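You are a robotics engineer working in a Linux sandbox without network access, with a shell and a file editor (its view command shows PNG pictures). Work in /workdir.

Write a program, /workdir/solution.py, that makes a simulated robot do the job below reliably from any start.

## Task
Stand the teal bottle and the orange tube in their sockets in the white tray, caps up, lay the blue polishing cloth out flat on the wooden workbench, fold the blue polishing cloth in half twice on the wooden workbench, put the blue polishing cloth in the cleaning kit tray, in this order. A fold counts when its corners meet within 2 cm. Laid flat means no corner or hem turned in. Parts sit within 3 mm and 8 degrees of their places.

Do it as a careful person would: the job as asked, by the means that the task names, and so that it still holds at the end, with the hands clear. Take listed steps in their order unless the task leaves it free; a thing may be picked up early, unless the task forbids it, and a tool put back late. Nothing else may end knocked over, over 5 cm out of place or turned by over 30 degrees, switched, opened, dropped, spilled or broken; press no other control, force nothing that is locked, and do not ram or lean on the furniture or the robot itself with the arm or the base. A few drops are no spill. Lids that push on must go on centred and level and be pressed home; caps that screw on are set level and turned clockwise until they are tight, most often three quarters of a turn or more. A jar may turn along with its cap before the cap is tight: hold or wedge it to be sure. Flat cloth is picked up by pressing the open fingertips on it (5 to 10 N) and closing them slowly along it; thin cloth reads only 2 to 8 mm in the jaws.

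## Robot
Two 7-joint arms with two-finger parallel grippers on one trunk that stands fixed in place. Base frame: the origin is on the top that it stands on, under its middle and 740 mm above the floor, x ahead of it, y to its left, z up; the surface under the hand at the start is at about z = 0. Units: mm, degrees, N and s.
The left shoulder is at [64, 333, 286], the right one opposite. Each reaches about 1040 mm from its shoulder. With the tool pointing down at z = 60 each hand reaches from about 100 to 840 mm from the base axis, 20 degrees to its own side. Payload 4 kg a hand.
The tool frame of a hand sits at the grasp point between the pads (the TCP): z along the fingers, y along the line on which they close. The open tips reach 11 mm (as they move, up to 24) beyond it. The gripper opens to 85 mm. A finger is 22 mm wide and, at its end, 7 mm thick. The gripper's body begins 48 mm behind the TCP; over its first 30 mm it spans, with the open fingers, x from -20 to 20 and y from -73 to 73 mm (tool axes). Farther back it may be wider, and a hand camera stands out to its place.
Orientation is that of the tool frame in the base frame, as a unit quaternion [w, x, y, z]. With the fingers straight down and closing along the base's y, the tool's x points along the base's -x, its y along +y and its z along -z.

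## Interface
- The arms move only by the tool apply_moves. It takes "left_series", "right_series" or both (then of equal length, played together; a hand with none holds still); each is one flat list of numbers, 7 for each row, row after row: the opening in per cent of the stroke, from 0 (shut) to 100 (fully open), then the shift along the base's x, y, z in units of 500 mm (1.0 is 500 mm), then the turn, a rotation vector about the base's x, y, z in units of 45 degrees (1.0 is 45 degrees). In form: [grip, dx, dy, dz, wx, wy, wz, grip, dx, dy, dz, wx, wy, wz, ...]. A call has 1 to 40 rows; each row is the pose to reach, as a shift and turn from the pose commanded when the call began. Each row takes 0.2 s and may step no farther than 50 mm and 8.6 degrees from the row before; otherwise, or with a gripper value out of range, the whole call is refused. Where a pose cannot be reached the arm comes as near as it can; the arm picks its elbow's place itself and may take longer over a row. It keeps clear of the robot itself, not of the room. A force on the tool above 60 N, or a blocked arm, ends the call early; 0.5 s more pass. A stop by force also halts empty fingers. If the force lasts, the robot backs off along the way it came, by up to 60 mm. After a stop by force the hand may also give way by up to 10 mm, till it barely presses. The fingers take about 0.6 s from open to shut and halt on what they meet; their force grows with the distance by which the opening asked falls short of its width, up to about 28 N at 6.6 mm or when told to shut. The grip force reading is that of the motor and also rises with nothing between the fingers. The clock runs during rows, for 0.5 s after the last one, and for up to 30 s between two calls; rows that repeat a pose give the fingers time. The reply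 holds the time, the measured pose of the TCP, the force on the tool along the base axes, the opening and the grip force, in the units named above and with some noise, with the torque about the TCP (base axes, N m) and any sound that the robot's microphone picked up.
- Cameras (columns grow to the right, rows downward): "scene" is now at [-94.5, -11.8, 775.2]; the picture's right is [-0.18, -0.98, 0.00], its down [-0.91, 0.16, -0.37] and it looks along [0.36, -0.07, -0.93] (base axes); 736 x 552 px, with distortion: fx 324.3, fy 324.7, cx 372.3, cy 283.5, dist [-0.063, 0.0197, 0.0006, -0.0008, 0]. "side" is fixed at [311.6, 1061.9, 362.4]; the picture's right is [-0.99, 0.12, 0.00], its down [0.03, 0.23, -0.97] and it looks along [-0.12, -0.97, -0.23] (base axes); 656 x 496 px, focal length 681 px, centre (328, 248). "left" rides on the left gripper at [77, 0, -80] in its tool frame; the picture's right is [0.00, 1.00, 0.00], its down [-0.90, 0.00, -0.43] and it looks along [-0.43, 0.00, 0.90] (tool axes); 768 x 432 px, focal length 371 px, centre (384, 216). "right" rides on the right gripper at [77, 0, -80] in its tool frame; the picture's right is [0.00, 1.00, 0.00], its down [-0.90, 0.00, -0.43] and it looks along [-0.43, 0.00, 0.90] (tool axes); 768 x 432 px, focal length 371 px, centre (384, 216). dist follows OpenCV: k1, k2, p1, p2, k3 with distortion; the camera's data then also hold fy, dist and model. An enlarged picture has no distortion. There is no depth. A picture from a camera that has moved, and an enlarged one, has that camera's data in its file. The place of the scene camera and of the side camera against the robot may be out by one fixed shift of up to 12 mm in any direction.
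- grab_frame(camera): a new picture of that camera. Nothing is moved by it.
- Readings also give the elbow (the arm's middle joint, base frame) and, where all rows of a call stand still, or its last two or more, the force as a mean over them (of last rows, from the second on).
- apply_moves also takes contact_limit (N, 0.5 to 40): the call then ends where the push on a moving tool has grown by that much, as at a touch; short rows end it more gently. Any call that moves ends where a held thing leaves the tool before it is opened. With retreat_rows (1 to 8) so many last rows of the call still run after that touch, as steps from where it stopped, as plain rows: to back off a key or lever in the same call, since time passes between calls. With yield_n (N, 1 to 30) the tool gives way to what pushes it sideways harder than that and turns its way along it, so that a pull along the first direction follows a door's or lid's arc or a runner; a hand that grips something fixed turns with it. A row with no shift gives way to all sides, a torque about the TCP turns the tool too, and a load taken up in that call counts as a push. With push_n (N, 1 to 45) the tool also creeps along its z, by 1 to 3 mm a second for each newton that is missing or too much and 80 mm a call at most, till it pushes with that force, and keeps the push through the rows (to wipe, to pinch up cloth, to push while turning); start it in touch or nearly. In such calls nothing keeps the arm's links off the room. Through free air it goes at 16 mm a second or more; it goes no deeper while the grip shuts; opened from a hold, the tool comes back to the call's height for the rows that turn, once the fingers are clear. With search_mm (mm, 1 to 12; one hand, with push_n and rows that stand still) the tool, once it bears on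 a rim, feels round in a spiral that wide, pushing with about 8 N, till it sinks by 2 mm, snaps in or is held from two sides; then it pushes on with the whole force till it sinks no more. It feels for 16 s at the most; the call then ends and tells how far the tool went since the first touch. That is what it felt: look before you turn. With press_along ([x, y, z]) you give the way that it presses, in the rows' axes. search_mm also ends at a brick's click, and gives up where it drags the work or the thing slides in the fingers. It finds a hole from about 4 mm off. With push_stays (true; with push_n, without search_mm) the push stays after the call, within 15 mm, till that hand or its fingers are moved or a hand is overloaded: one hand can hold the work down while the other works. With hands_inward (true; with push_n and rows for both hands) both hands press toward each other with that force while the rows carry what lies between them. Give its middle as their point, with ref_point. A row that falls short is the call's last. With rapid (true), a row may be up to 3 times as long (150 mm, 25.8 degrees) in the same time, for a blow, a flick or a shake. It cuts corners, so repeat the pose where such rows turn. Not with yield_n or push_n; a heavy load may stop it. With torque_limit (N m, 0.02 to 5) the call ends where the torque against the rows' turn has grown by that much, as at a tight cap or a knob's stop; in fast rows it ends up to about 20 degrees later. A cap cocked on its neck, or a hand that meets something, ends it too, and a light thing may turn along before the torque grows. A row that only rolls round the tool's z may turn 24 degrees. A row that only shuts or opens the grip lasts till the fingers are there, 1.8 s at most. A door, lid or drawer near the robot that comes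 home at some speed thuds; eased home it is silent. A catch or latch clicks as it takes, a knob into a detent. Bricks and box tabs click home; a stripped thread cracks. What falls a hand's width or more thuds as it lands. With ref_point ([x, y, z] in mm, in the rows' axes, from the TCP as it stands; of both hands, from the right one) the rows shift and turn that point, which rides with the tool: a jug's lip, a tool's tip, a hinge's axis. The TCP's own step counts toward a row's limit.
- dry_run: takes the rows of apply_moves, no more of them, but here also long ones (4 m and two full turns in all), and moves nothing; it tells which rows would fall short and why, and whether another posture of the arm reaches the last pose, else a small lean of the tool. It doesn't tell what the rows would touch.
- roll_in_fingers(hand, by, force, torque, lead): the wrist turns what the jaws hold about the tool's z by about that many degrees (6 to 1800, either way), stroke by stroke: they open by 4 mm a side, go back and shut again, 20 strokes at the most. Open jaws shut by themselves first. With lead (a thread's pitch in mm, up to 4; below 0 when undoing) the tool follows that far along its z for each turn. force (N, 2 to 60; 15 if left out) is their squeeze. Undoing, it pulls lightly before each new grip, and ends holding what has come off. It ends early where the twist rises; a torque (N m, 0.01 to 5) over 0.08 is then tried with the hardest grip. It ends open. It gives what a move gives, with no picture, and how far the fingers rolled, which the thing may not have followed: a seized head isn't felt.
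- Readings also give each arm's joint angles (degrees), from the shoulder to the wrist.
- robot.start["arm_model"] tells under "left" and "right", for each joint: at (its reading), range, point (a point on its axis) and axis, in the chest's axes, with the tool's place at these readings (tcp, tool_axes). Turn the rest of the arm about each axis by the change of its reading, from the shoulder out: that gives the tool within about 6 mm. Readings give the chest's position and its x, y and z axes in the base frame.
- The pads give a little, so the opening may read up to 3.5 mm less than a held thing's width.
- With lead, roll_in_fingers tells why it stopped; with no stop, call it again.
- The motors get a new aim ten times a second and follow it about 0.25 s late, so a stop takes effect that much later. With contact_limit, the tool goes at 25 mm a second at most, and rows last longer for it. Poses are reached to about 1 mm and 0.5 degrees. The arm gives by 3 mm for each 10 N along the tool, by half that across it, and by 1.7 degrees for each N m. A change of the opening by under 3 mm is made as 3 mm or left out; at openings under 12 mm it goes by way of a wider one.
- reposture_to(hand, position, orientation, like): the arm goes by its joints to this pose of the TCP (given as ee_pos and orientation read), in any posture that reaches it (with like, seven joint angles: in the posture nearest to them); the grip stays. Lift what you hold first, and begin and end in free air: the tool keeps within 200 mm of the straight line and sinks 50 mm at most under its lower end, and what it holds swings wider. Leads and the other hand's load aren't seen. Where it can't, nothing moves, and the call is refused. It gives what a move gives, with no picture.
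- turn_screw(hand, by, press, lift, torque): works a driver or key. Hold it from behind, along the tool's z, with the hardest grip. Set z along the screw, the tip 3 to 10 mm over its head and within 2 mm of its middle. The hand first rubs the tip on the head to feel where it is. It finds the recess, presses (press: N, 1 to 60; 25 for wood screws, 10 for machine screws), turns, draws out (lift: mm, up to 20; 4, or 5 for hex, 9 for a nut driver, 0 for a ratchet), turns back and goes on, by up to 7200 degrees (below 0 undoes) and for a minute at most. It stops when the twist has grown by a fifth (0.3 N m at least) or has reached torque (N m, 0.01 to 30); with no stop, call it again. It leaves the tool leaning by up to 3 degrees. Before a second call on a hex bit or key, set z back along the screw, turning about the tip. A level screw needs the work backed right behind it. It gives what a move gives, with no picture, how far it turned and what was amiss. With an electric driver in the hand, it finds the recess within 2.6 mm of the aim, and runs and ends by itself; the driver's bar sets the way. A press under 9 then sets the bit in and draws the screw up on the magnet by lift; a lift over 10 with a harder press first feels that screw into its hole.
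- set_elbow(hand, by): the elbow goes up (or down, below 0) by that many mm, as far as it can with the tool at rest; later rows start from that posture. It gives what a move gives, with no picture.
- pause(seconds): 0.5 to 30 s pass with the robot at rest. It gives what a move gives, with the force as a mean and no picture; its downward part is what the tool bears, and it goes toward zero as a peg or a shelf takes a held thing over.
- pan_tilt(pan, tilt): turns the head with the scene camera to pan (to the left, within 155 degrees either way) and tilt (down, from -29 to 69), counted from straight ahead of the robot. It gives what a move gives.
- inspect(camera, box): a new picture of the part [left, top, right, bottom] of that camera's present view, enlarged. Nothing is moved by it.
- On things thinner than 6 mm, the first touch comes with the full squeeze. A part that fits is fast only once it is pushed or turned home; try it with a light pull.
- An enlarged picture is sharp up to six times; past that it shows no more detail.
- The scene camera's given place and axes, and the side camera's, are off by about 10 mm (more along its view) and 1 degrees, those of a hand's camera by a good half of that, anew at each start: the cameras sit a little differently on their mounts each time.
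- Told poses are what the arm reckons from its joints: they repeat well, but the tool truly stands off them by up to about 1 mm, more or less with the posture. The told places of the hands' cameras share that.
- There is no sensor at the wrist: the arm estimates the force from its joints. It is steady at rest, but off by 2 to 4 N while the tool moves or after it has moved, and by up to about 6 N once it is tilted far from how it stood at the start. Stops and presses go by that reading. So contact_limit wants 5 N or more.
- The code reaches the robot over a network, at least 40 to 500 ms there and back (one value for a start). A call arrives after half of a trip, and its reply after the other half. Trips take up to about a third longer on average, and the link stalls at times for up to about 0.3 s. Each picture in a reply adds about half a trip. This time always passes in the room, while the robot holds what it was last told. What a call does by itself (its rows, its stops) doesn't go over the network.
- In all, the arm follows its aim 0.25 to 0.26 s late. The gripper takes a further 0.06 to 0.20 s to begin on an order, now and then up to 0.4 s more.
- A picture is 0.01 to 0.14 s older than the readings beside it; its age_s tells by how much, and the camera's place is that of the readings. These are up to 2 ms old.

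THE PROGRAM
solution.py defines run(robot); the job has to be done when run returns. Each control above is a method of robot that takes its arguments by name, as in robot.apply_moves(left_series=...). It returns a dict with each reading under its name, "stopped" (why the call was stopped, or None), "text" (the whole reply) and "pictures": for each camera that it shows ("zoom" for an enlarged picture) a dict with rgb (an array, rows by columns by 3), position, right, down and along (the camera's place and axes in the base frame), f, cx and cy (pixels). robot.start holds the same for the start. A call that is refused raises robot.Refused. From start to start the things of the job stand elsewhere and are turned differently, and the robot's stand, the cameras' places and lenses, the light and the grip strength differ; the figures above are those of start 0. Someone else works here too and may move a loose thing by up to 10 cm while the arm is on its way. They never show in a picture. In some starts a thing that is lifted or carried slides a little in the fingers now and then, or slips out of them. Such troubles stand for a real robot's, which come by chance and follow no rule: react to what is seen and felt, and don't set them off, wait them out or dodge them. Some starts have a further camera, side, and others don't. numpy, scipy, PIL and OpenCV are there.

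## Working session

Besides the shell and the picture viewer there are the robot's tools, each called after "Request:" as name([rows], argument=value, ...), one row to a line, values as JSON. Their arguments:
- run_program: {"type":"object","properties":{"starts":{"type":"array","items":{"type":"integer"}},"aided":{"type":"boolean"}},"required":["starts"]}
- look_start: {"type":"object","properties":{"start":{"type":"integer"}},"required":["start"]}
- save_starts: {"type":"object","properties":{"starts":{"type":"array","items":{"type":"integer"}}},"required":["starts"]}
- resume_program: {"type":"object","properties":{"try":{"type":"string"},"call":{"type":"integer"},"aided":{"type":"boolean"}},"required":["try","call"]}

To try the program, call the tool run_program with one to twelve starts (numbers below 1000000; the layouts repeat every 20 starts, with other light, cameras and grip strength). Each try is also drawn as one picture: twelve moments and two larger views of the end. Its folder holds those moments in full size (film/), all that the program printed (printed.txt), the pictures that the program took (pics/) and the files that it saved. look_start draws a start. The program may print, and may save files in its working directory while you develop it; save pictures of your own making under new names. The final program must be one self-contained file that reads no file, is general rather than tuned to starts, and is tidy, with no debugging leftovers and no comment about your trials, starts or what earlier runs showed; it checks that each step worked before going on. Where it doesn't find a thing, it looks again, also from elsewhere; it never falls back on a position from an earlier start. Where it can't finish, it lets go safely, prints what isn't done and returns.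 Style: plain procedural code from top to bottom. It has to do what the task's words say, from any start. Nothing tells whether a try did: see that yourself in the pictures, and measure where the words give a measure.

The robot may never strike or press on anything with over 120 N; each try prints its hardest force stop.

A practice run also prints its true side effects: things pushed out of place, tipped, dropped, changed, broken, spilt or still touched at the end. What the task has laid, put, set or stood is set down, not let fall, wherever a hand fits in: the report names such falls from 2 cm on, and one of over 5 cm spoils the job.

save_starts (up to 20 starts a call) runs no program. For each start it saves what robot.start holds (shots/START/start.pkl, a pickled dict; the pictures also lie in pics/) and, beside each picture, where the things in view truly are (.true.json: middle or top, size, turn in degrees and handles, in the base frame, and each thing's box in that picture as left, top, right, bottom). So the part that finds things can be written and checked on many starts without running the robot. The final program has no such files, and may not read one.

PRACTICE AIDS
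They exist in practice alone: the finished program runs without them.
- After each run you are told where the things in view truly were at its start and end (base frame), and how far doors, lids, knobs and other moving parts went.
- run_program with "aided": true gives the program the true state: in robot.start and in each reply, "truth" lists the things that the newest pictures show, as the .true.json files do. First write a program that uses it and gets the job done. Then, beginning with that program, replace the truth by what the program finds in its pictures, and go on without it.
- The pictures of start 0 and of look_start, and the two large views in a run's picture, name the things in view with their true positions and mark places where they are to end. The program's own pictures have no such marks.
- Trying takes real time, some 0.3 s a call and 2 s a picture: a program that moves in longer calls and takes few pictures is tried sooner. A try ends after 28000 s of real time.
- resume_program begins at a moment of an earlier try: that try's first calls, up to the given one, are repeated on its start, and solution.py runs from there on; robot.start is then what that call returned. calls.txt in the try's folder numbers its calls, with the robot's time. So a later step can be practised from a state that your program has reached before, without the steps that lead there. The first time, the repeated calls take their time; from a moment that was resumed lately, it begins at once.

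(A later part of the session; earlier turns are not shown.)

View /workdir/runs/040_start41/film.png

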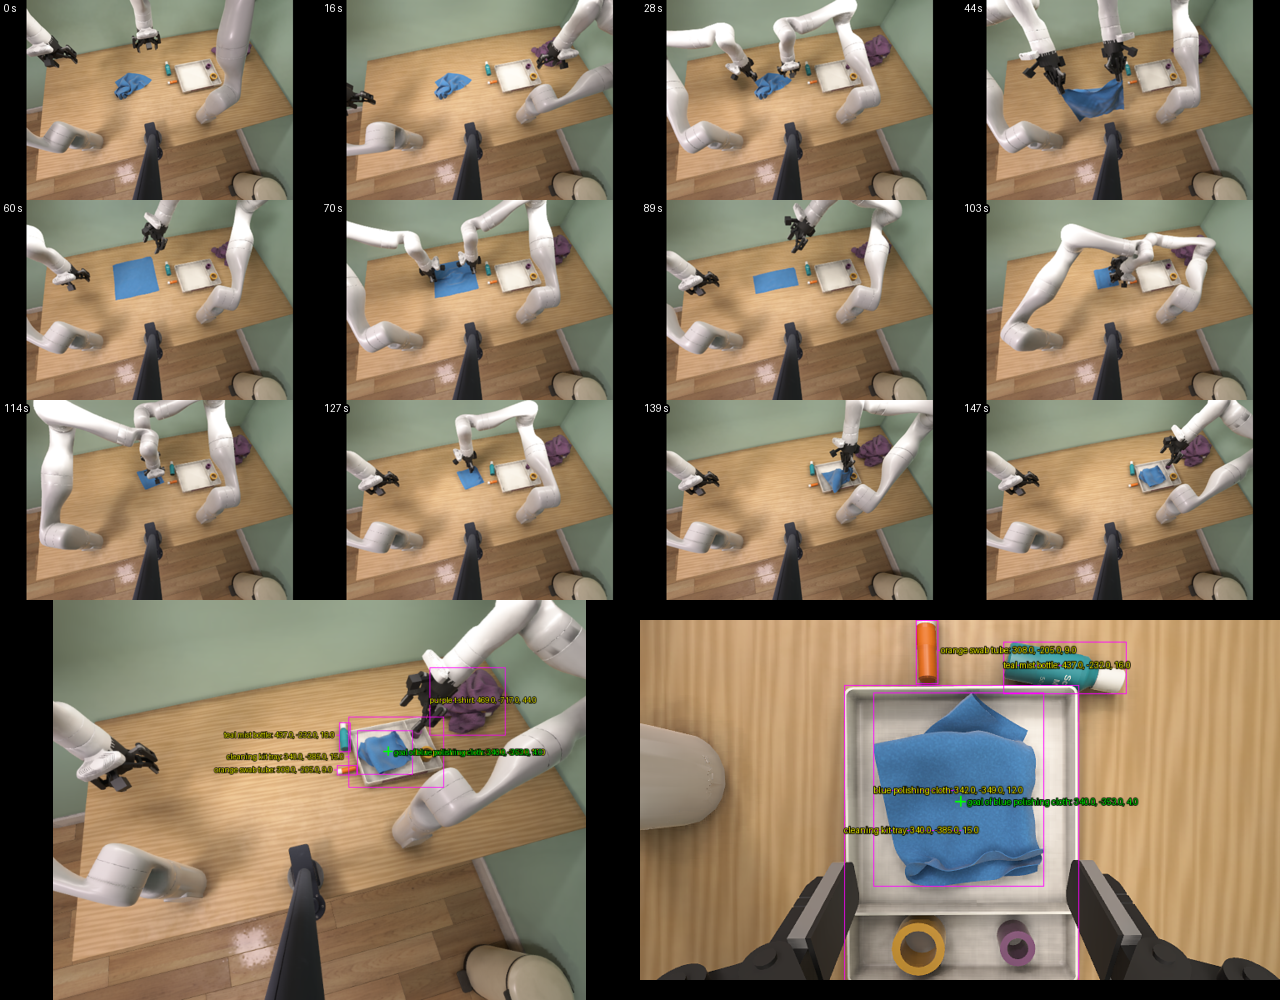

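```bash
cd /workdir && for d in runs/038_start*; do echo "== $d $(grep -m1 '^V' $d/log.txt)"; grep -h "^quarters\|^held\|^ *nipped\|^ *hang\|^ *laid\|^in tray\|^ *lifted" $d/log.txt | tail -n 7; done; sed -n '/^def put_away/,$p' src_038/d_cloth.py
```

```text
== runs/038_start24 V parts
== runs/038_start41 V {'N': 42}
held [6.5, 6.8]
nipped x 0 0 0 -12 y 253 0 -6 254 z 3 1 1 13 = 260 / 260 t121
quarters x 6 0 3 -2 y 3 0 -10 3 z 11 1 1 9 = 13 / 16 t145
held [2.7]
  nipped x 7 0 3 -1 y 4 0 -10 4 z 11 1 1 9 = 14 / 17 t165
  hang x 4 0 -18 -3 y -25 0 -22 -24 z 35 23 27 40 = 28 / 29 t168
  laid x -7 0 -12 -17 y -15 0 -29 -18 z 14 1 1 11 = 31 / 31 t172
== runs/038_start42 V {'N': 50, 'D': 50}
held [5.1, 3.2]
nipped x 0 0 4 -7 y 246 0 -5 246 z 1 1 1 9 = 251 / 251 t150
quarters x 6 0 6 -7 y 7 0 -6 1 z 20 1 1 17 = 14 / 23 t177
held [2.7]
  nipped x 1 0 7 -7 y 9 0 -6 0 z 20 1 1 17 = 16 / 24 t203
  hang x 39 0 16 24 y -20 0 -15 -24 z 29 1 2 33 = 43 / 52 t207
  laid x 13 0 25 4 y -46 0 -46 -48 z 15 1 1 15 = 52 / 52 t212
== runs/038_start43 V {'N': 42, 'along': 0.35}
held [10.8, 10.0]
nipped x -5 0 0 -4 y 251 0 -8 253 z 0 1 1 16 = 261 / 261 t144
quarters x 1 0 3 2 y -1 0 -10 -8 z 7 1 1 8 = 10 / 11 t175
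held [6.0]
  nipped x -2 0 3 2 y 1 0 -10 -7 z 6 1 1 8 = 12 / 13 t196
  hang x 52 0 11 28 y 5 0 -23 -13 z 49 27 39 35 = 52 / 56 t200
  laid x -15 0 -9 -3 y -9 0 -21 -10 z 8 1 1 10 = 22 / 22 t205
== runs/038_start48 V {'N': 36, 'D': 36}
held [9.9, 4.3]
nipped x -3 0 -4 -5 y 254 0 -9 253 z 1 1 6 6 = 263 / 263 t133
quarters x -24 0 0 -2 y 56 0 -11 -6 z 4 1 1 16 = 71 / 71 t161
== runs/038_start51 V {'D': 42}
held [2.4, 4.3]
nipped x -6 0 -2 -8 y 241 0 -5 241 z 1 1 6 12 = 246 / 246 t124
quarters x -3 0 0 -5 y -22 0 -5 -23 z 15 1 1 14 = 23 / 26 t150
== runs/038_start52 V {'D': 50}
nipped x -3 0 1 -39 y 247 0 6 258 z 2 1 1 16 = 260 / 261 t140
quarters x 3 0 0 -8 y 2 0 1 -17 z 20 1 1 12 = 21 / 23 t166
held [11.7]
  nipped x 3 0 1 -10 y 15 0 2 -9 z 19 1 1 16 = 27 / 27 t191
  hang x -88 0 3 -31 y -26 0 69 76 z 6 7 9 7 = 131 / 131 t198
  laid x -23 0 -49 -77 y -90 0 54 46 z 40 6 9 5 = 146 / 150 t201
in tray x -25 0 -51 -79 y -105 0 54 45 z 21 7 8 5 = 161 / 161 t206
== runs/038_start54 V parts
== runs/038_start55 V parts
== runs/038_start56 V {'D': 42, 'along': 0.33}
held [2.8, 4.1]
nipped x 33 0 40 32 y 235 0 -14 236 z 3 1 7 4 = 250 / 250 t130
quarters x 42 0 43 38 y -15 0 -20 -22 z 10 1 1 13 = 47 / 47 t156
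== runs/038_start57 V parts
== runs/038_start58 V {'D': 36}
nipped x -3 0 -1 0 y 248 0 -9 249 z 1 1 1 26 = 258 / 259 t134
quarters x -4 0 -1 -8 y -4 0 -13 -12 z 17 1 1 8 = 14 / 18 t164
held [10.0]
  nipped x -1 0 -1 -9 y 2 0 -13 -12 z 18 1 1 10 = 16 / 22 t192
  hang x -30 0 99 7 y -59 0 152 139 z 31 1 1 7 = 247 / 249 t200
  laid x 37 0 88 -30 y -41 0 176 122 z 18 5 2 1 = 222 / 223 t204
in tray x 38 0 90 -29 y -38 0 183 130 z 17 5 2 1 = 227 / 227 t208
def put_away(outline):
    """Takes the folded cloth by its last crease, draws it over the tray's rim and lays it inside."""
    far_left, near_left, _, _ = quadrilateral(outline)
    lead = toward(heading(far_left - near_left) + 90)
    edge = far_left + V['along'] * (near_left - far_left)
    beside = outline[np.abs((outline - edge) @ unit(far_left - near_left)) < 14]
    edge = edge + lead * ((beside @ lead).max() - edge @ lead)
    way = toward(heading(state["tray"]["axis"]) - 90)
    rim = compartment() - state["tray"]["width"] / 2 * way + (0.5 - V['along']) * 135 * toward(heading(way) - 90)
    yaw, depth = heading(lead) - 90, V['D']
    tail = edge @ lead - (outline @ lead).min() - depth
    first, last = attitude(yaw), attitude(heading(way) - 90)

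    def hold(inside, z, tilt):
        return tip_leg("right", at(rim + inside * way, z), tipped(last, way, tilt), 0)

    here = edge - depth * lead
    carry = [tip_leg("right", at(here - 20 * lead, 60), first, 0), tip_leg("right", at(here - 30 * lead, tail + 60), first, 0),
             hold(-30, tail + 60, 28), hold(-25, tail + 12, 30)]
    lay = [hold(40, tail - 5, 25), hold(72, 62, 20), hold(tail + 5, 35, 15), hold(tail + 32, FLOOR + 8, 15)]
    swing({"right": tip_leg("right", at(here, 120), first, depth + 10)}, {"right": [tip_leg("right", at(here, 0), first)] + carry + lay})
    nip(outline, {"right": edge}, -lead, {"right": depth}, {"right": first}, 10, V['roll'])
    dbg_report('  nipped') #DBG
    travel({"right": carry}, 150.0)
    dbg_hang() #DBG
    travel({"right": lay}, 100.0)
    dbg_report('  laid') #DBG
    let_go({"right": last}, 0.3 * way, 30)
    return compartment()
```

```bash
cd /workdir && cat src/c_parts.py
```

```text
# ----------------------------------------------------------- bottle and tube

def see_part(view, colour, radius=12.0):
    """The middle, radius and length of a lying part's coloured body, and the way to its white cap if that shows."""
    rgb, cells = overhead(view, view["position"] + 250 * view["axes"][:, 2], 400, radius, 1.0)
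    found = patches(morph(morph(coloured(rgb, colour), cv2.MORPH_OPEN, 3), cv2.MORPH_CLOSE, 7), 350)
    found = [rectangle(cells[patch]) for patch in found]
    found = [box for box in found if 12 < box[3] < 55 and 1.7 * box[3] < box[2] < 135]
    if not found:
        return None
    middle, axis, _, width = found[0]
    for _ in range(2):
        rgb, cells = overhead(view, middle, 90, width / 2, 0.4)
        body = cells[hull(patches(morph(morph(coloured(rgb, colour), cv2.MORPH_OPEN, 5), cv2.MORPH_CLOSE, 17), 1)[0])]
        middle, axis, length, width = rectangle(body)
    axis = np.linalg.svd(body - body.mean(0), full_matrices=False)[2][0]
    along, across = (cells - middle) @ axis, np.abs((cells - middle) @ [-axis[1], axis[0]])
    white = coloured(rgb, "white")
    caps = []
    for end in (1, -1):
        strip = (end * along > length / 2 + 1) & (end * along < length / 2 + 9)
        caps.append(white[strip & (across < 5)].mean()
                    - white[strip & (across > width / 2 + 3) & (across < width / 2 + 9)].mean())
    axis = axis if caps[0] > caps[1] else -axis
    floor = FLOOR if clear_of_tray(middle[None]) < 0 else 0.0
    return dict(colour=colour, middle=middle, axis=axis, radius=width / 2, length=length, floor=floor, capped=max(caps) > 0.3)


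def find_part(colour):
    """Looks for the lying part, and again from close above until two looks agree."""
    place = state["tray"]["middle"] + 160 * state["tray"]["axis"] + 40 * AHEAD
    part = search(lambda view: see_part(view, colour), place)
    for attempt in range(5):
        if part is None:
            break
        close = see_part(view_from(at(part["middle"], 0), -20 * attempt, -25, 260), colour)
        print('  part', close) #DBG
        if close and np.linalg.norm(close["middle"] - part["middle"]) < 25 and abs(close["axis"] @ part["axis"]) > 0.9:
            return close
        part = close or search(lambda view: see_part(view, colour), part["middle"])
    return None


def grip_on(part, lean, turned=0):
    """A grip across the lying part's body: high up if it leans, with the camera on the cap's side unless turned."""
    radius, height = part["radius"], max(40.0, 0.62 * part["length"]) if lean else part["length"] / 2
    spot = at(part["middle"] + (height - part["length"] / 2) * part["axis"], part["floor"] + radius)
    r = attitude(heading(-part["axis"]) + turned, lean)
    beyond = tip_reach(2 * radius) - (radius - 1.5 - 11 * np.sin(np.radians(lean))) / np.cos(np.radians(lean))
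    return dict(part, lean=lean, beyond=beyond, height=height, lying=(spot - beyond * r[:, 2], r))


def within_reach(grip):
    down = (*grip["lying"], 0)
    return best_posture("right", [raised(down), down, raised(down)]) is not None


def still_there(part):
    """Whether the right camera shows the part's colour where it is thought to lie, and not beside it."""
    across = np.array([-part["axis"][1], part["axis"][0]])
    along = part["middle"] + np.outer(np.linspace(-0.35, 0.2, 20) * part["length"], part["axis"])
    view, shares = look(), []
    for aside in (part["radius"] - 3, part["radius"] + 6):
        lines = [[at(xy + side * aside * across, part["floor"] + part["radius"]) for xy in along] for side in (1, -1)]
        shares.append(coloured(redraw(view, np.array(lines)), part["colour"]).mean(1))
    print('  there', np.round(shares, 2).tolist()) #DBG
    return shares[0].mean() > 0.3 and shares[1].max() < 0.3


def lower_to(p, r):
    """Goes gently to a pose. False if something firm is in the way."""
    for _ in range(3):
        if not move("right", p, r, contact_limit=7) or np.linalg.norm(pose("right")[0] - p) < 2:
            return True
        if call("pause", seconds=0.5)["right_contact_force"][2] > 6:
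            break
    return False


def cramped(part):
    """Whether a wall of the tray stands where the fingers would go down beside the part."""
    across = (part["radius"] + 24) * toward(heading(part["axis"]) + 90)
    spots = np.array([part["middle"] + side * across + end * part["axis"] for side in (1, -1) for end in (-10, 25)])
    if part["floor"]:
        return np.abs(in_tray_axes(spots - compartment())).max() > 98
    return clear_of_tray(spots) < 0


def roll_part(part):
    """Rolls the part out into the open under a fingertip."""
    across, top = toward(heading(part["axis"]) + 90), part["floor"] + 2 * part["radius"]
    way = across * np.sign(across @ ((compartment() if part["floor"] else spare_place(part)["middle"]) - part["middle"]))
    r = attitude(wrap(heading(across) + 60, 180) - 60)
    swing({"right": tip_leg("right", at(part["middle"] - 7 * way, top + 35), r, 0)})
    lower_to(*tip_leg("right", at(part["middle"] - 7 * way, top - 1.5), r)[:2])
    move("right", pose("right")[0] + at(40 * way, 0), contact_limit=15)
    travel({"right": [raised(leg("right", pose("right")[0]))]})


def grip_mark(colour):
    """For each row of the right camera's picture, whether the part's colour shows between the fingers."""
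    strip = look()["rgb"][:, 372:397]
    return coloured(strip / np.maximum(strip.max(2, keepdims=True), 0.05), colour).mean(1) > 0.5


def check_grip(grip):
    """Makes sure that the part still sits in the fingers as it was taken; if it has slid, it is laid down."""
    if not holding("right"):
        raise Slip("the part slipped out of the fingers")
    mark, edge = grip_mark(grip["colour"]), grip["edge"]
    print('  mark', edge, mark[150:].argmax() + 150, mark[edge:edge + 18].mean(), mark[edge - 18:edge].mean()) #DBG
    if edge and (mark[edge:edge + 18].mean() < 0.25 or mark[edge - 18:edge].mean() > 0.6):
        lay_aside(grip)
        raise Trouble("the part slid in the fingers")


def pick_part(grip):
    """Takes up the lying part and notes where its cap begins in the picture."""
    (p, r), width = grip["lying"], 2 * grip["radius"]
    down = (p, r, width + 18)
    swing({"right": (p + UP * (width + 14), r, width + 18)}, {"right": [down, raised(down)]})
    if not still_there(grip):
        raise Trouble("the part has been moved")
    if not lower_to(p, r):
        withdraw()
        roll_part(grip)
        raise Trouble("the fingers met something on their way down")
    set_fingers(["right"], 0)
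    if abs(gap("right") - width + 1) > 4.5:
        raise Trouble("the fingers did not close on the part")
    grip["edge"] = int(grip_mark(grip["colour"]).argmax())
    travel({"right": [leg("right", p + 25 * UP), raised(leg("right", p))]}, 150.0)


def spare_place(part):
    """The part as it would lie beside the tray, where it is easy to take up."""
    middle = state["tray"]["middle"] + 185 * state["tray"]["axis"] - 20 * AHEAD
    return dict(part, middle=middle, axis=AHEAD, floor=0.0)


def lay_aside(grip, turned=0):
    """Lays the held part down beside the tray and lets go of it."""
    p, r = grip_on(spare_place(grip), grip["lean"], turned)["lying"]
    travel({"right": [raised(leg("right", pose("right")[0]))]})
    swing({"right": leg("right", p + 45 * UP, r)})
    lower_to(p, r)
    set_fingers(["right"], 2 * grip["radius"] + 18)
    travel({"right": [raised(leg("right", p))]})


def upright_pose(grip, foot):
    """The hand's pose that stands the held part with its foot at that place, reaching in over the tray's end."""
    r = attitude(heading(state["tray"]["axis"]) - 195, grip["lean"] - 90)
    return foot + UP * grip["height"] - grip["beyond"] * r[:, 2], r


def seat_part(grip, socket):
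    """Carries the held part over its socket, turns it upright and lowers it in, or else lays it down again."""
    seated, r = upright_pose(grip, at(socket, FLOOR))
    over = leg("right", *upright_pose(grip, socket + 12 * UP))
    check_grip(grip)
    swing({"right": raised(over)}, {"right": [leg("right", seated, r)]})
    travel({"right": [over]})
    check_grip(grip)
    lower_to(seated - 3 * UP, r)
    if pose("right")[0][2] > seated[2] + 6:
        play({"right": [(*pose("right"), 0)] * 2}, push_n=10, search_mm=7, press_along=[0, 0, -1])
        print('searched', state['now']['text'][-300:]) #DBG
    print('left', np.round(pose("right")[0] - seated, 1)) #DBG
    if pose("right")[0][2] > seated[2] + 13:
        lay_aside(grip)
        raise Trouble("the part did not go into its socket")
    set_fingers(["right"], 2 * grip["radius"] + 18)
    back = leg("right", pose("right")[0] - 45 * r[:, 2] + UP * 10)
    travel({"right": [back, raised(back)]})


def stands(view, colour):
    """Whether the picture shows the part upright in its socket: its colour above the ring, and its white cap."""
    part, socket = state["parts"][colour], state["sockets"][colour]
    round_it = socket[:2] + part["radius"] * toward(np.arange(0, 360, 20)).T
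    body = project(view, [at(xy, z) for xy in round_it for z in (socket[2] + 4, part["length"])])
    cap = project(view, [at((xy + 2 * socket[:2]) / 3, part["length"] + 14) for xy in round_it])
    shares = []
    for pixels, name in ((body, colour), (cap, "white")):
        area = cv2.fillConvexPoly(np.zeros(view["rgb"].shape[:2], np.uint8), cv2.convexHull(pixels.astype(np.int32)), 1)
        shares.append(coloured(view["rgb"], name)[area > 0].sum() / max(1, area.sum()))
    print('stands', colour, np.round(shares, 2)) #DBG
    return shares[0] > 0.15 and shares[1] > 0.4


def stand_part(colour):
    """Stands one part in its socket, beginning anew after a miss or a slip."""
    for _ in range(8):
        try:
            part = find_part(colour)
            if part is None:
                break
            state["parts"][colour], grip = part, grip_on(part, 20)
            if cramped(part):
                roll_part(part)
            elif part["floor"] or not part["capped"] or not within_reach(grip):
                turned = 0 if within_reach(grip_on(part, 0)) else 180
                grip = grip_on(part, 0, turned)
                pick_part(grip)
                lay_aside(grip, turned)
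            else:
                pick_part(grip)
                seat_part(grip, state["sockets"][colour])
                if stands(locate_tray(), colour):
                    return
        except Trouble as trouble:
            print(f"Standing the {colour} part: {trouble}")
            withdraw()
            if "socket" in str(trouble):
                locate_tray()
    if colour not in state["parts"] or not stands(locate_tray(), colour):
        raise Trouble(f"the {colour} part does not stand in its socket")
```

```bash
cd /workdir && cat runs/040_start41/log.txt | cut -c1-170; grep -n "roll" t/r3.py | head; cat runs/040_start41/calls.txt | sed -n '78,98p' | cut -c1-200
```

```text
V {'slant': 45}
  t3 l p[230 519 200] g85.1 F[ 1  0 -1] el705 r p[ 230 -520  200] g85.1 F[2 1 0] el705 
  reposture -105 15 -68 125 16 55 133 got -104 15 -67 125 15 55 134
  t5 l p[230 510 187] g85.1 F[0 0 1] el693 
  reposture -89 65 -121 127 52 97 133 got -89 65 -121 127 52 97 133
  t8 l p[261 479 201] g85.1 F[0 0 1] el467 
  reposture -105 15 -68 125 16 55 133 got -104 14 -67 125 16 55 134
  t12 r p[ 230 -511  187] g85.1 F[0 0 0] el695 
  reposture -89 65 -121 127 52 97 133 got -89 65 -121 127 52 97 133
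  t16 r p[ 260 -480  201] g85.1 F[0 0 0] el466 
  elbow left -50 12 12
  t18 r p[ 291 -384  222] g85.1 F[ 1 -1  0] el534 l p[278 452 196] g85.1 F[ 1  0 -1] el461 
  elbow right -50 4 9
  t21 r p[ 330 -258  249] g85.1 F[1 0 0] el542 l p[301 416 188] g85.1 F[1 1 0] el488 
  elbow right -150 5 5
  t25 r p[ 381 -101  284] g85.1 F[ 2 -2 -1] el457 l p[330 369 180] g85.1 F[-2  0  0] el516 
  PART teal m [442.0, -202.0, 16.0] -94.0 90
  PART orange [330.0, -205.0, 9.0] 0.0 89
  TRUTH [[296, 162, 13], [351, 89, 1], [385, -76, 1], [431, 176, 1]] open 0.36 top 52.0
  corners [(1.1, 384.0, -74.0, 85), (1.3, 428.0, 178.0, -110), (2.9, 328.0, 209.0, -99), (3.6, 287.0, 180.0, -26)]
  t28 l p[422 173  80] g54.3 F[-2 -1  2] el407 r p[384 -67  80] g54.0 F[1 0 1] el373 
  PART teal m [442.0, -202.0, 16.0] -94.0 90
  PART orange [330.0, -205.0, 9.0] 0.0 89
  TRUTH [[296, 162, 13], [351, 89, 1], [385, -76, 1], [431, 176, 1]] open 0.36 top 52.0
  unmoved 0.000
  t30 l p[423 173  27] g54.3 F[ 0 -2  0] el371 r p[384 -67  27] g54.3 F[-1 -1  1] el339 
  t38 l p[423 172  25] g1.5 F[-2  0  9] el371 r p[384 -66  25] g1.9 F[-1  0  8] el339 
  elbow right 150 14 14
  t42 l p[306 161 234] g1.5 F[0 0 0] el470 r p[306 -91 235] g1.9 F[2 1 1] el494 
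  t44 l p[214 160 301] g1.5 F[ 1  0 -1] el486 r p[214 -89 301] g1.9 F[1 1 1] el500 
  t46 l p[217 126 324] g1.5 F[2 2 0] el495 r p[217 -64 176] g1.9 F[1 2 1] el383 
  t48 l p[215 153 306] g1.5 F[1 2 1] el488 r p[215 -84 276] g1.9 F[1 1 1] el479 
  t48 l p[215 160 301] g1.5 F[ 1  0 -1] el487 r p[215 -89 301] g1.9 F[2 1 0] el500 
  t53 l p[535 160  48] g1.5 F[0 0 0] el402 r p[536 -91  47] g1.9 F[ 1 -1 -1] el442 
  t54 l p[535 161  48] g39.5 F[1 0 0] el402 r p[536 -91  47] g39.9 F[ 1 -1 -1] el442 
  t55 l p[534 160  80] g39.5 F[-1  0  0] el423 r p[535 -91  80] g39.9 F[ 0 -1 -1] el467 
  elbow right -50 19 19
  t60 r p[448 -99 241] g85.1 F[ 1 -2  0] el464 l p[373 325 160] g85.1 F[1 0 0] el493 
  t61 r p[ 425 -101  284] g85.1 F[ 0 -1  0] el490 l p[330 370 181] g85.1 F[2 1 0] el497 
  PART teal m [442.0, -202.0, 16.0] -94.0 90
  PART orange [330.0, -205.0, 9.0] 0.0 89
  TRUTH [[293, 185, 1], [293, -107, 6], [581, -109, 1], [568, 171, 1]] open 0.96 top 12.0
shape [289. 289. 290. 292.] 21 wall 742
flat 293 185 1 293 -107 6 581 -109 1 568 171 1 sides 275 292 288 280 open 0.96 top 12.0
  near 291 186 290 -106
  t65 l p[436 166  81] g44.5 F[-1  2  0] el526 r p[436 -94  82] g44.5 F[0 0 2] el501 
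  PART teal m [442.0, -202.0, 16.0] -94.0 90
  PART orange [330.0, -205.0, 9.0] 0.0 89
  TRUTH [[293, 185, 1], [293, -107, 6], [581, -109, 1], [568, 171, 1]] open 0.96 top 12.0
  unmoved 0.011
  t67 l p[436 166  29] g44.5 F[1 1 1] el497 r p[435 -97  29] g44.5 F[ 0 -1  0] el471 
  t70 l p[437 165  25] g1.9 F[ 0  1 10] el496 r p[436 -96  25] g1.9 F[ 1 -1  8] el470 
  PART teal m [442.0, -202.0, 16.0] -94.0 90
  PART orange [330.0, -205.0, 9.0] 0.0 89
  TRUTH [[309, 188, 1], [309, -107, 6], [565, -114, 1], [562, 174, 1]] open 0.89 top 18.0
pinched far-near L -2 (125 127) R 1 (128 127)
  elbow left -50 11 11
  elbow right -50 11 11
  t76 l p[559 167 164] g1.9 F[0 1 0] el529 r p[558 -97 162] g1.9 F[-1 -2  0] el505 
  elbow left -50 15 15
  t81 l p[342 166  31] g1.9 F[ 0 -2  1] el453 r p[342 -96  31] g1.9 F[ 1 -1  0] el479 
  t82 l p[342 166  31] g30.0 F[ 0 -2  1] el453 r p[342 -96  31] g30.0 F[ 1 -1  0] el479 
  t84 l p[330 167 110] g30.0 F[0 0 0] el454 r p[329 -96 110] g30.0 F[0 0 0] el489 
  t87 r p[ 417 -101  283] g85.1 F[ 0 -2  0] el425 l p[329 370 180] g85.1 F[-1 -1  0] el352 
  PART teal m [442.0, -202.0, 16.0] -94.0 90
  PART orange [330.0, -205.0, 9.0] 0.0 89
  TRUTH [[481, 184, 1], [477, -110, 1], [478, -112, 1], [475, 176, 2]] open 0.51 top 9.0
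shape [299. 146. 290. 147.] 9 wall 742
half L -6 -8 1 R 1 -2 0 at 481 184 477 -110
  apart 100
  elbow right -50 9 9
  t91 r p[457 -35 170] g85.1 F[-1  0  1] el485 l p[330 280 150] g85.1 F[0 0 0] el410 
  t94 r p[459 168  82] g48.3 F[1 0 0] el406 l p[353 164  81] g49.0 F[-1 -1 -1] el384 
  PART teal m [442.0, -202.0, 16.0] -94.0 90
  PART orange [330.0, -205.0, 9.0] 0.0 89
  TRUTH [[481, 184, 1], [477, -110, 1], [478, -112, 1], [475, 176, 2]] open 0.51 top 9.0
  unmoved 0.002
  t95 r p[457 169  30] g48.3 F[1 0 1] el379 l p[353 165  30] g49.0 F[-2 -1  0] el341 
  t99 r p[458 150  25] g3.4 F[0 2 9] el384 l p[355 143  26] g1.9 F[1 3 8] el334 
held [3.4, 1.9]
  PART teal m [442.0, -202.0, 16.0] -94.0 90
  PART orange [330.0, -205.0, 9.0] 0.0 89
  TRUTH [[483, 150, 3], [477, -110, 1], [478, -112, 1], [477, 150, 9]] open 0.46 top 21.0
nipped x 6 0 1 0 y 260 0 -2 260 z 3 1 1 9 = 262 / 262 t98
  t103 l p[357 -84  38] g1.9 F[1 0 0] el398 r p[461 -92  29] g3.0 F[-2 -2  0] el202 
  t104 l p[356 -83  38] g23.9 F[-2  0  0] el398 r p[463 -92  30] g24.3 F[ 0 -2  2] el204 
  t106 l p[357 -80  83] g0.0 F[-2  1  1] el491 r p[461 -82  79] g0.0 F[ 1 -1  1] el443 
  t108 l p[357 -59  88] g0.0 F[-2 -1  0] el513 r p[462 -60  88] g0.0 F[ 0  0 -1] el474 
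  t110 r p[464 -37  28] g0.0 F[1 0 1] el438 l p[361 -36  27] g0.0 F[0 0 0] el487 
  t112 r p[464 -78  20] g80.2 F[1 0 0] el441 l p[364 -77  20] g80.2 F[-1 -1  1] el472 
  t114 r p[466 -98  80] g0.0 F[0 0 0] el474 l p[361 -98  79] g0.0 F[0 1 2] el499 
  t117 r p[ 464 -112   78] g0.0 F[ 1 -1  0] el444 
  elbow left -50 8 8
  t121 l p[339 230 150] g85.1 F[-1  0  1] el520 r p[ 462 -110  170] g85.1 F[ 1 -1  1] el497 
  t123 r p[ 411 -178  283] g85.1 F[ 1 -2 -1] el379 l p[330 370 180] g85.1 F[-1 -1  0] el486 
  PART teal m [437.0, -232.0, 16.0] -102.0 90
  PART orange [330.0, -205.0, 9.0] 0.0 89
  TRUTH [[485, -118, 17], [486, -120, 1], [487, -126, 1], [486, -118, 15]] open 0.25 top 22.0
shape [149. 149. 145. 145.] 4 wall 742
quarters x -1 0 1 0 y 2 0 -6 2 z 17 1 1 15 = 8 / 18 t122
  t125 r p[460 -79 144] g51.3 F[ 0 -1  0] el428 
  t126 r p[467 -78  80] g51.3 F[0 0 0] el382 
  PART teal m [437.0, -232.0, 16.0] -102.0 90
  PART orange [330.0, -205.0, 9.0] 0.0 89
  TRUTH [[485, -118, 17], [486, -120, 1], [487, -126, 1], [486, -118, 15]] open 0.25 top 22.0
  unmoved 0.000
  t127 r p[467 -78  30] g51.3 F[0 1 1] el352 
  t135 r p[446 -80  26] g7.2 F[3 0 9] el347 
held [7.2]
  PART teal m [437.0, -232.0, 16.0] -102.0 90
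  PART orange [330.0, -205.0, 9.0] 0.0 89
  TRUTH [[455, -95, 23], [459, -122, 1], [460, -127, 1], [461, -112, 25]] open 0.24 top 26.0
  nipped x -4 0 1 2 y 27 0 -5 10 z 23 1 1 25 = 32 / 39 t134
  t139 r p[ 285 -374  175] g6.8 F[1 1 2] el457 
  PART teal m [437.0, -232.0, 16.0] -102.0 90
  PART orange [308.0, -205.0, 9.0] -178.0 89
  TRUTH [[287, -388, 173], [384, -282, 15], [284, -422, 146], [284, -407, 173]] open 0.16 top 173.0
  PART teal m [437.0, -232.0, 16.0] -102.0 90
  PART orange [308.0, -205.0, 9.0] -178.0 89
  TRUTH [[287, -388, 173], [385, -282, 12], [285, -422, 146], [283, -407, 173]] open 0.16 top 173.0
  hang x -98 0 -100 -102 y -106 0 -140 -125 z 173 12 146 173 = 172 / 227 t139
  t142 r p[ 392 -372   34] g6.8 F[0 0 1] el379 
  PART teal m [437.0, -232.0, 16.0] -102.0 90
  PART orange [308.0, -205.0, 9.0] -178.0 89
  TRUTH [[396, -386, 32], [406, -285, 5], [401, -420, 5], [396, -404, 35]] open 0.24 top 37.0
  laid x -10 0 -5 -10 y -101 0 -135 -119 z 32 5 5 35 = 135 / 135 t142
  t144 r p[ 392 -372   34] g33.4 F[0 0 1] el379 
  t146 r p[ 392 -371  176] g33.4 F[ 0 -1  0] el473 
  t147 r p[ 341 -386  195] g85.1 F[ 2 -1  0] el367 
  PART teal m [437.0, -232.0, 16.0] -102.0 90
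  PART orange [308.0, -205.0, 9.0] -178.0 89
  TRUTH [[414, -397, 27], [406, -285, 5], [414, -423, 5], [411, -411, 26]] open 0.25 top 33.0
reach 103
False
in tray x 8 0 8 5 y -112 0 -138 -126 z 27 5 5 26 = 138 / 138 t147
3:V = dict(twist={'left': -28, 'right': 6}, slant=30, tilt=-25, side=18, short=4, depth=45, rounds=3, skip=('opened', 'laid'), along=0.5, D=42, roll=2.5, N=0)
22:    nip(outline, {"right": edge}, -lead, {"right": depth}, {"right": first}, 10, V['roll'])
```

```bash
cd /workdir && for d in runs/039_start*; do echo "== $d $(grep -m1 '^V' $d/log.txt)"; grep -h "^quarters\|^held\|^ *nipped\|^ *pinched\|^ *hang\|^ *laid\|^in tray\|^ *lifted" $d/log.txt | tail -n 5; done; sed -n '/^def put_away/,/^# ---/p' runs/039_start41/solution.py
```

```text
== runs/039_start41 V {}
held 11.0
  pinched x -12 0 0 0 y 27 0 -11 -2 z 2 0 2 8 = 39 / 39 t124
  hang x -55 0 -36 -36 y -15 0 -64 -46 z 50 28 53 56 = 73 / 77 t127
  laid x -44 0 -29 -30 y -38 0 -87 -72 z 7 11 8 16 = 91 / 91 t131
in tray x -35 0 -22 -22 y -38 0 -87 -73 z 8 12 5 14 = 89 / 90 t137
== runs/039_start42 V {'lead': 'F', 'high': 110}
held 7.6
  pinched x -18 0 6 -3 y -13 0 -1 -14 z 4 1 2 13 = 26 / 26 t167
  hang x -24 0 -4 -21 y 6 0 -8 -1 z 105 86 98 95 = 24 / 31 t172
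  laid x -26 0 -12 -31 y 14 0 -4 4 z 28 4 8 15 = 31 / 38 t176
in tray x -35 0 -9 -39 y -19 0 -19 -20 z 21 4 5 9 = 43 / 44 t184
== runs/039_start43 V {'shut': 9}
held 11.6
  pinched x 5 0 1 -1 y -10 0 -11 -12 z 8 0 1 7 = 12 / 13 t166
  hang x 14 0 0 10 y -6 0 -9 -7 z 54 49 50 58 = 15 / 16 t170
  laid x 5 0 -2 1 y -10 0 -11 -11 z 12 5 5 12 = 11 / 13 t174
in tray x 5 0 1 -2 y -9 0 -11 -11 z 16 5 5 14 = 11 / 15 t182
== runs/039_start45 V {'w1': 48}
held 8.8
  pinched x -8 0 1 -2 y -16 0 -15 -15 z 5 1 1 5 = 17 / 18 t140
  hang x 0 0 -9 5 y -17 0 -12 -15 z 63 39 36 50 = 17 / 29 t143
  laid x -7 0 4 1 y -18 0 -15 -15 z 15 13 7 17 = 19 / 19 t147
in tray x -5 0 7 2 y -26 0 -13 -18 z 15 11 5 15 = 26 / 26 t153
== runs/039_start46 V {'w1': 48, 'lead': 'F', 'high': 110}
held 10.1
  pinched x -12 0 3 2 y -13 0 -8 -9 z 8 1 2 3 = 17 / 19 t161
  hang x -136 0 -2 -17 y -89 0 -3 -11 z 79 3 2 1 = 162 / 179 t166
  laid x -148 0 -23 -54 y -139 0 105 73 z 5 40 2 1 = 274 / 274 t170
in tray x -145 0 -20 -51 y -131 0 109 75 z 11 41 2 1 = 270 / 270 t178
== runs/039_start48 V {'w1': 48, 'shut': 9}
held 8.9
  pinched x -10 0 2 2 y -25 0 -16 -20 z 2 0 1 1 = 26 / 27 t154
  hang x 12 0 0 12 y -22 0 -14 -19 z 55 35 35 40 = 25 / 32 t157
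  laid x -14 0 0 -2 y -29 0 -19 -24 z 9 5 5 10 = 32 / 32 t160
in tray x 0 0 9 10 y -32 0 -17 -23 z 10 5 5 9 = 32 / 32 t167
== runs/039_start49 V {'w': 70, 'centre': 54}
held 10.4
  pinched x -8 0 1 4 y -11 0 -10 -19 z 17 0 1 5 = 19 / 21 t144
  hang x -80 0 2 9 y -83 0 -22 -34 z 60 1 1 3 = 115 / 129 t147
  laid x -38 0 23 40 y -240 0 -18 -42 z 19 14 1 35 = 242 / 243 t151
in tray x -34 0 23 39 y -244 0 -18 -41 z 18 13 1 34 = 246 / 246 t157
== runs/039_start50 V {'lead': 'F', 'high': 110, 'shut': 9}
held 12.4
  pinched x 24 0 21 20 y 13 0 0 2 z 4 1 1 8 = 27 / 27 t152
  hang x -93 0 18 24 y -49 0 -13 -7 z 98 1 1 2 = 124 / 157 t156
  laid x -120 0 -7 -28 y -195 0 19 9 z 8 39 15 2 = 242 / 242 t160
in tray x -139 0 -10 -27 y -212 0 3 -13 z 10 40 5 1 = 253 / 255 t167
== runs/039_start51 V {'inset': 22}
held 3.1
  pinched x -29 0 -15 -30 y -22 0 -13 -26 z 6 1 1 2 = 39 / 39 t141
  hang x -1 0 -1 -1 y -31 0 -12 -35 z 68 34 41 63 = 35 / 46 t144
  laid x -7 0 -4 -8 y -47 0 -16 -51 z 16 9 7 12 = 51 / 51 t147
in tray x 26 0 27 28 y -63 0 -34 -66 z 12 8 5 5 = 71 / 71 t153
== runs/039_start52 V {'w1': 48, 'inset': 50}
held 10.8
  pinched x -9 0 2 -8 y -17 0 -7 -15 z 4 1 1 3 = 19 / 19 t149
  hang x -98 0 6 7 y -146 0 -12 -26 z 56 1 1 8 = 175 / 184 t152
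  laid x -80 0 -5 18 y -240 0 7 -54 z 5 10 1 28 = 258 / 258 t155
in tray x -55 0 -5 19 y -243 0 4 -55 z 5 11 1 25 = 252 / 252 t161
== runs/039_start56 V {}
held 4.8
  pinched x -9 0 2 3 y -29 0 -13 -26 z 3 0 1 4 = 30 / 30 t135
  hang x 3 0 5 9 y -30 0 -13 -28 z 57 35 37 44 = 30 / 37 t138
  laid x 1 0 15 12 y -43 0 -27 -40 z 9 4 5 5 = 43 / 43 t142
in tray x 12 0 20 22 y -46 0 -25 -39 z 10 4 5 9 = 47 / 47 t149
== runs/039_start57 V {'w1': 48, 'lead': 'F', 'high': 110, 'inset': 22}
held 13.7
  pinched x -6 0 7 2 y -10 0 -9 -19 z 1 0 0 1 = 19 / 19 t151
  hang x -167 0 9 -11 y -85 0 8 17 z 97 3 1 5 = 199 / 221 t157
  laid x -145 0 -6 -39 y -157 0 53 61 z 5 22 16 17 = 251 / 252 t161
in tray x -127 0 -8 -41 y -183 0 52 58 z 4 21 15 15 = 263 / 263 t168
def put_away(outline):
    """Pinches up all layers near the open corner, draws the cloth over the tray's rim and spreads the pinch out again."""
    far_left, _, near_right, far_right = quadrilateral(outline)
    along = unit((near_right if V['lead'] == 'H' else far_left) - far_right)
    lead = toward(heading(along) + (90 if V['lead'] == 'H' else -90))
    spot = outermost(outline, far_right, lead, -along) + V['centre'] * along - V['inset'] * lead
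    way = -state["tray"]["axis"]
    end = compartment() + (76 - V['inset']) * way + (V['centre'] - 68) * toward(heading(along) - heading(lead) + heading(way))
    first, last = attitude(heading(lead)), attitude(heading(way))

    def hold(short, z):
        return tip_leg("right", at(end - short * way, z), last, V['shut'])

    carry = [tip_leg("right", at(spot + 15 * lead, V['high']), first, V['shut']), hold(170, V['high']), hold(80, 66), hold(25, 45),
             hold(-3, 30), hold(0, FLOOR + 9)]
    swing({"right": tip_leg("right", at(spot, 120), first, V['w'])}, {"right": [tip_leg("right", at(spot, 0), first)] + carry})
    pinch(outline, {"right": spot}, {"right": first}, V['w'], V['push'], V['shut'])
    print('held', gap("right")) #DBG
    dbg_report('  pinched') #DBG
    travel({"right": carry[:2]}, 110.0)
    dbg_hang() #DBG
    travel({"right": carry[2:]}, 110.0)
    dbg_report('  laid') #DBG
    tip = tip_of("right")
    play({"right": [tip_leg("right", tip, last, opening) for opening in [V['shut']] * 3 + list(np.linspace(12, V['w'], 9))]}, push_n=5)
    travel({"right": [leg("right", at(pose("right")[0], CLEAR))]})
    return compartment()
# ----------------------------------------------------------------- the job
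```

```bash
cd /workdir && sed -n '/^def to_tray/,/^def run/p' t/s6.py | head -70; for d in runs/019_start* runs/020_start* runs/024_start*; do echo "== $d"; cat $d/printed.txt | cut -c1-170 | tail -n 5; done | head -190
```

```text
def to_tray(Q, inset, w, aside, centre):
    C0 = state['true']
    a, b = Q[0], Q[1]
    al = heading(a - b); u = toward(al + 90)
    grab({'right': (a + b) / 2 - inset * u - aside * toward(al)}, {'right': attitude(al)}, w, 10); dragged(C0, u)
    way = np.array([1., 0]); R = attitude(-90)
    def L(x, z, a): return tip_leg('right', at(centre + x * way + [0, aside], z), tipped(R, way, a))
    if travel({'right': [tip_leg('right', at(tip_of('right'), 170), pose('right')[1]), L(-160, 170, 22), L(-160, 120, 25)]}, speed=140): raise Trouble('slip')
    look('scene'); report('hang3', way, ['right'], True)
    travel({'right': [L(-70, 108, 22), L(-5, 58, 15), L(80 - inset, 16, 8)]}, speed=110)
    let_go({'right': R}, way * .3, w * .6)
    view_from(at(centre, 0), -60, -20, 330)
    report('tray', way); print('t', state['now']['time'])


ORDER = [0, 1, 2, 4, 5, 6, 7, 8, 9, 10, 11, 12]


def run(robot):
== runs/019_start0
foldz2 [] along 22 11 -16 -16 lat 15 0 4 -19 = 51 z 1 10 8 1
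drag 24 27 28 26
hang3 [4.1] along 1 13 -6 -8 lat 20 -9 8 -19 = 40 z 15 27 8 6
tray [] along 7 7 -7 -8 lat 20 -10 8 -18 = 40 z 5 13 12 5
t 154.6
== runs/019_start1
foldz2 [] along 46 18 -27 -38 lat 54 30 -49 -35 = 126 z 1 3 7 1
drag 27 35 8 10
hang3 [2.7] along 35 18 -26 -26 lat 25 -36 12 0 = 90 z 62 45 1 1
tray [] along 99 39 -74 -63 lat 81 -8 -43 -30 = 213 z 5 44 3 9
t 155.9
== runs/019_start10
foldz2 [] along 27 -12 -7 -8 lat 4 -14 15 -5 = 45 z 1 15 13 1
drag 2 28 22 19
hang3 [4.4] along -16 14 6 -2 lat -4 -14 16 2 = 38 z 13 43 35 27
tray [] along -12 6 4 0 lat -2 -15 14 4 = 29 z 5 12 12 5
t 158.8
== runs/019_start11
foldn2 [] along 13 0 0 -13 lat 3 -5 20 -18 = 41 z 1 9 6 1
drag 26 28 27 26
hang3 [3.6] along -4 16 -3 -8 lat 6 -4 16 -18 = 36 z 21 41 22 17
tray [] along 0 10 -2 -9 lat 3 -4 17 -17 = 35 z 5 13 11 5
t 150.9
== runs/019_start12
foldn2 [] along 2 11 -3 -10 lat -9 25 -18 2 = 46 z 9 1 1 8
drag 28 17 27 29
hang3 [4.4] along 15 -7 -6 -3 lat -12 33 -19 -2 = 54 z 66 44 45 48
tray [] along 8 -6 4 -7 lat -6 30 -25 1 = 56 z 14 5 5 15
t 159.9
== runs/019_start2
foldn2 [] along -10 50 -15 -25 lat -14 38 -30 6 = 94 z 7 1 1 7
drag 39 15 36 37
hang3 [2.9] along 26 -45 22 -3 lat -10 42 -36 2 = 124 z 77 6 73 48
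tray [] along 20 -62 32 9 lat -2 26 -34 10 = 112 z 16 5 6 14
t 146.9
== runs/019_start4
foldn2 [] along 11 -4 1 -8 lat -1 -7 20 -12 = 33 z 1 7 8 1
drag 29 33 33 29
hang3 [4.0] along 8 3 -2 -9 lat 8 -20 13 -2 = 41 z 48 43 38 31
tray [] along 14 -5 -4 -4 lat 9 -22 10 2 = 37 z 5 13 12 5
t 162.7
== runs/019_start5
foldz2 [] along 5 0 7 -13 lat -6 -2 25 -16 = 46 z 1 10 5 7
drag 22 28 22 23
hang3 [3.6] along -5 13 -3 -5 lat -15 -6 17 4 = 40 z 26 44 28 26
tray [] along 11 2 -5 -7 lat -20 -4 20 6 = 43 z 5 12 9 8
t 150.1
== runs/019_start6
foldz2 [] along -21 39 -3 -15 lat 5 23 -13 -14 = 65 z 4 1 1 1
drag 37 20 27 38
hang3 [4.3] along 2 20 -10 -11 lat 12 4 -10 -6 = 55 z 69 87 57 56
tray [] along -14 33 -9 -11 lat 11 4 -7 -9 = 48 z 13 5 5 6
t 147.8
== runs/019_start7
foldn2 [] along 20 5 -13 -13 lat 2 1 3 -6 = 35 z 1 8 9 5
drag 27 29 28 27
hang3 [6.1] along 16 8 -8 -16 lat 6 -11 5 -1 = 44 z 40 33 16 9
tray [] along 18 4 -9 -13 lat -4 -3 6 0 = 31 z 5 12 13 8
t 140.5
== runs/019_start8
foldn2 [] along 8 -2 -3 -2 lat 10 -18 6 1 = 32 z 1 11 10 1
drag 22 25 24 22
hang3 [3.5] along -12 17 -1 -3 lat 8 -15 5 3 = 56 z 5 34 16 14
tray [] along -3 5 -1 0 lat 12 -18 1 5 = 32 z 5 14 16 6
t 141.1
== runs/019_start9
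foldz2 [] along 2 19 4 -25 lat -14 17 -20 17 = 47 z 5 1 1 1
drag 39 26 42 38
hang3 [3.8] along 20 -6 10 -26 lat -18 26 -24 14 = 57 z 81 55 71 35
tray [] along 15 -1 14 -27 lat -14 24 -22 12 = 53 z 12 5 5 5
t 142.3
== runs/020_start0
fold2 [] along 4 4 -11 3 lat 11 1 -14 2 = 30 z 1 11 7 1
drag 27 25 29 27
hang3 [3.1] along -18 28 -6 -4 lat 16 -30 2 13 = 99 z 1 47 13 15
tray [] along -12 6 0 6 lat 14 -30 -1 17 = 49 z 5 13 14 5
t 139.4
== runs/020_start1
fold2 [] along 7 1 -12 4 lat 11 -3 -6 -2 = 26 z 1 11 8 1
drag 26 32 30 27
hang3 [3.5] along -14 18 0 -4 lat 10 -2 -2 -6 = 46 z 11 43 24 20
tray [] along -8 12 0 -4 lat 11 -1 -5 -5 = 25 z 5 15 16 6
t 121.3
== runs/020_start10
fold2 [] along 4 1 -9 4 lat 15 -2 -16 2 = 35 z 1 12 12 2
drag 25 28 36 26
hang3 [4.8] along -12 13 0 -2 lat 12 -6 -10 4 = 44 z 31 56 43 41
tray [] along 16 -3 -6 -6 lat 14 -2 -12 1 = 37 z 5 17 19 5
t 130.0
== runs/020_start11
fold2 [] along -1 9 -22 14 lat 5 11 -22 6 = 47 z 1 1 7 1
drag 34 35 31 35
hang3 [3.2] along -28 20 -8 18 lat 12 4 -12 -4 = 53 z 1 49 21 47
tray [] along -32 18 -10 24 lat 2 10 -10 -2 = 56 z 5 5 12 6
t 134.9
== runs/020_start12
fold2 [] along -7 9 12 -13 lat 3 0 19 -22 = 49 z 1 3 8 1
drag 34 17 19 33
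hang3 [3.3] along -18 30 12 -24 lat 0 3 18 -22 = 61 z 82 131 113 76
tray [] along -8 20 12 -24 lat 4 -1 13 -17 = 49 z 5 8 18 5
t 143.0
== runs/020_start2
fold2 [] along -1 9 -5 -3 lat -7 10 -2 -1 = 20 z 1 9 4 1
drag 25 28 29 29
hang3 [3.6] along -8 16 -3 -5 lat 12 -4 -2 -5 = 52 z 28 52 33 31
tray [] along 3 7 -5 -4 lat 17 -6 -8 -4 = 27 z 5 14 12 6
t 128.4
== runs/020_start4
fold2 [] along 7 4 -12 1 lat 9 2 -2 -8 = 22 z 1 9 4 1
drag 41 42 41 39
hang3 [6.8] along 0 8 -10 3 lat 11 -3 -1 -7 = 33 z 38 46 28 41
tray [] along 12 0 -14 2 lat 14 -2 -4 -7 = 31 z 5 14 8 5
t 146.9
== runs/020_start5
fold2 [] along -1 12 -6 -5 lat 5 6 -4 -7 = 23 z 1 10 10 1
drag 24 24 27 24
hang3 [4.8] along -12 16 0 -4 lat 0 7 -1 -6 = 42 z 17 45 28 24
tray [] along -7 11 -2 -3 lat 2 6 -4 -3 = 21 z 5 14 15 6
t 128.5
== runs/020_start6
fold2 [] along 36 1 -18 -19 lat 7 11 11 -29 = 65 z 1 3 1 1
drag 19 4 14 25
hang3 [3.6] along 16 2 -11 -6 lat 6 6 13 -25 = 40 z 73 59 46 51
tray [] along 42 -12 -20 -10 lat 8 6 12 -26 = 63 z 5 12 8 5
t 127.9
== runs/020_start7
fold2 [] along 26 -3 -16 -6 lat 23 -4 -7 -11 = 52 z 1 10 6 1
drag 24 31 26 22
hang3 [2.7] along -2 15 -4 -8 lat -2 3 6 -8 = 53 z 17 34 15 11
tray [] along 26 1 -12 -14 lat 20 -6 -5 -10 = 50 z 5 14 12 5
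t 127.1
== runs/020_start8
flat 294 183 3 285 -103 7 567 -123 1 571 157 3 sides 278 286 283 280 shear 2.9
[2.4, 2.4]
fold1 [] along 4 8 lat -11 -11 = 13 14 z 10 8 9 5
drag -23 45 46 -20
TROUBLE slip
== runs/020_start9
fold2 [] along 15 23 -21 -17 lat 19 22 -25 -16 = 65 z 1 6 1 1
drag 28 36 34 32
hang3 [3.5] along -2 28 -14 -12 lat 12 12 -18 -6 = 55 z 20 49 8 9
tray [] along 10 22 -18 -14 lat 18 10 -21 -8 = 51 z 5 13 6 5
t 130.8
== runs/024_start0
fold2 [] along 4 4 -11 3 lat -2 15 6 -18 = 34 z 1 9 10 1
9.9
drag 33 32 38 31
hang3 [9.9] along -3 8 -3 -2 lat 0 10 6 -16 = 38 z 47 58 47 48
tray [] along 19 -2 -12 -5 lat 0 10 4 -14 = 33 z 5 13 15 5
== runs/024_start1
hang2 [5.1, 3.5] along 0 8 -9 0 lat 12 -2 -9 -1 = 58 z 13 21 4 13
fold2 [] along 7 1 -9 0 lat 16 0 -13 -2 = 35 z 1 13 13 4
13.2
drag 27 29 31 29
TROUBLE slip
== runs/024_start10
laid2 [1.6, 1.6] along 47 25 42 -114 lat -21 -36 -21 78 = 189 z 17 1 4 24
flip2 [] along 54 22 40 -116 lat -23 -36 -20 79 = 199 z 7 3 1 23
13.6
drag 25 23 24 -19
TROUBLE slip
== runs/024_start11
[2.8, 2.4]
fold1 [] along 6 12 lat -13 -7 = 14 15 z 6 7 12 3
[5.6, 6.4]
drag 7 -6 -5 0
TROUBLE slip
== runs/024_start12
laid2 [5.5, 5.9] along -30 32 44 -45 lat 28 -47 -45 64 = 140 z 2 7 7 14
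flip2 [] along -28 33 41 -45 lat 28 -47 -44 63 = 137 z 2 8 12 13
18.7
drag 8 29 30 -7
TROUBLE slip
== runs/024_start2
fold2 [] along 16 5 -11 -9 lat 4 8 9 -21 = 35 z 1 8 10 1
12.0
drag 28 34 38 30
hang3 [12.0] along 6 10 -3 -14 lat 9 -5 9 -14 = 42 z 48 52 39 28
tray [] along 15 4 -5 -15 lat 13 -3 5 -14 = 40 z 5 14 16 5
== runs/024_start4
fold2 [] along 9 4 -9 -5 lat 8 8 0 -16 = 27 z 1 9 10 1
16.6
drag 34 32 36 33
hang3 [14.8] along -50 27 18 4 lat 15 -4 -3 -7 = 86 z 1 78 69 55
tray [] along -34 18 13 2 lat 22 -8 -8 -6 = 61 z 22 12 20 6
== runs/024_start5
[2.8, 2.5]
fold1 [] along 4 4 lat -11 -6 = 12 9 z 10 8 13 6
[5.3, 5.9]
```

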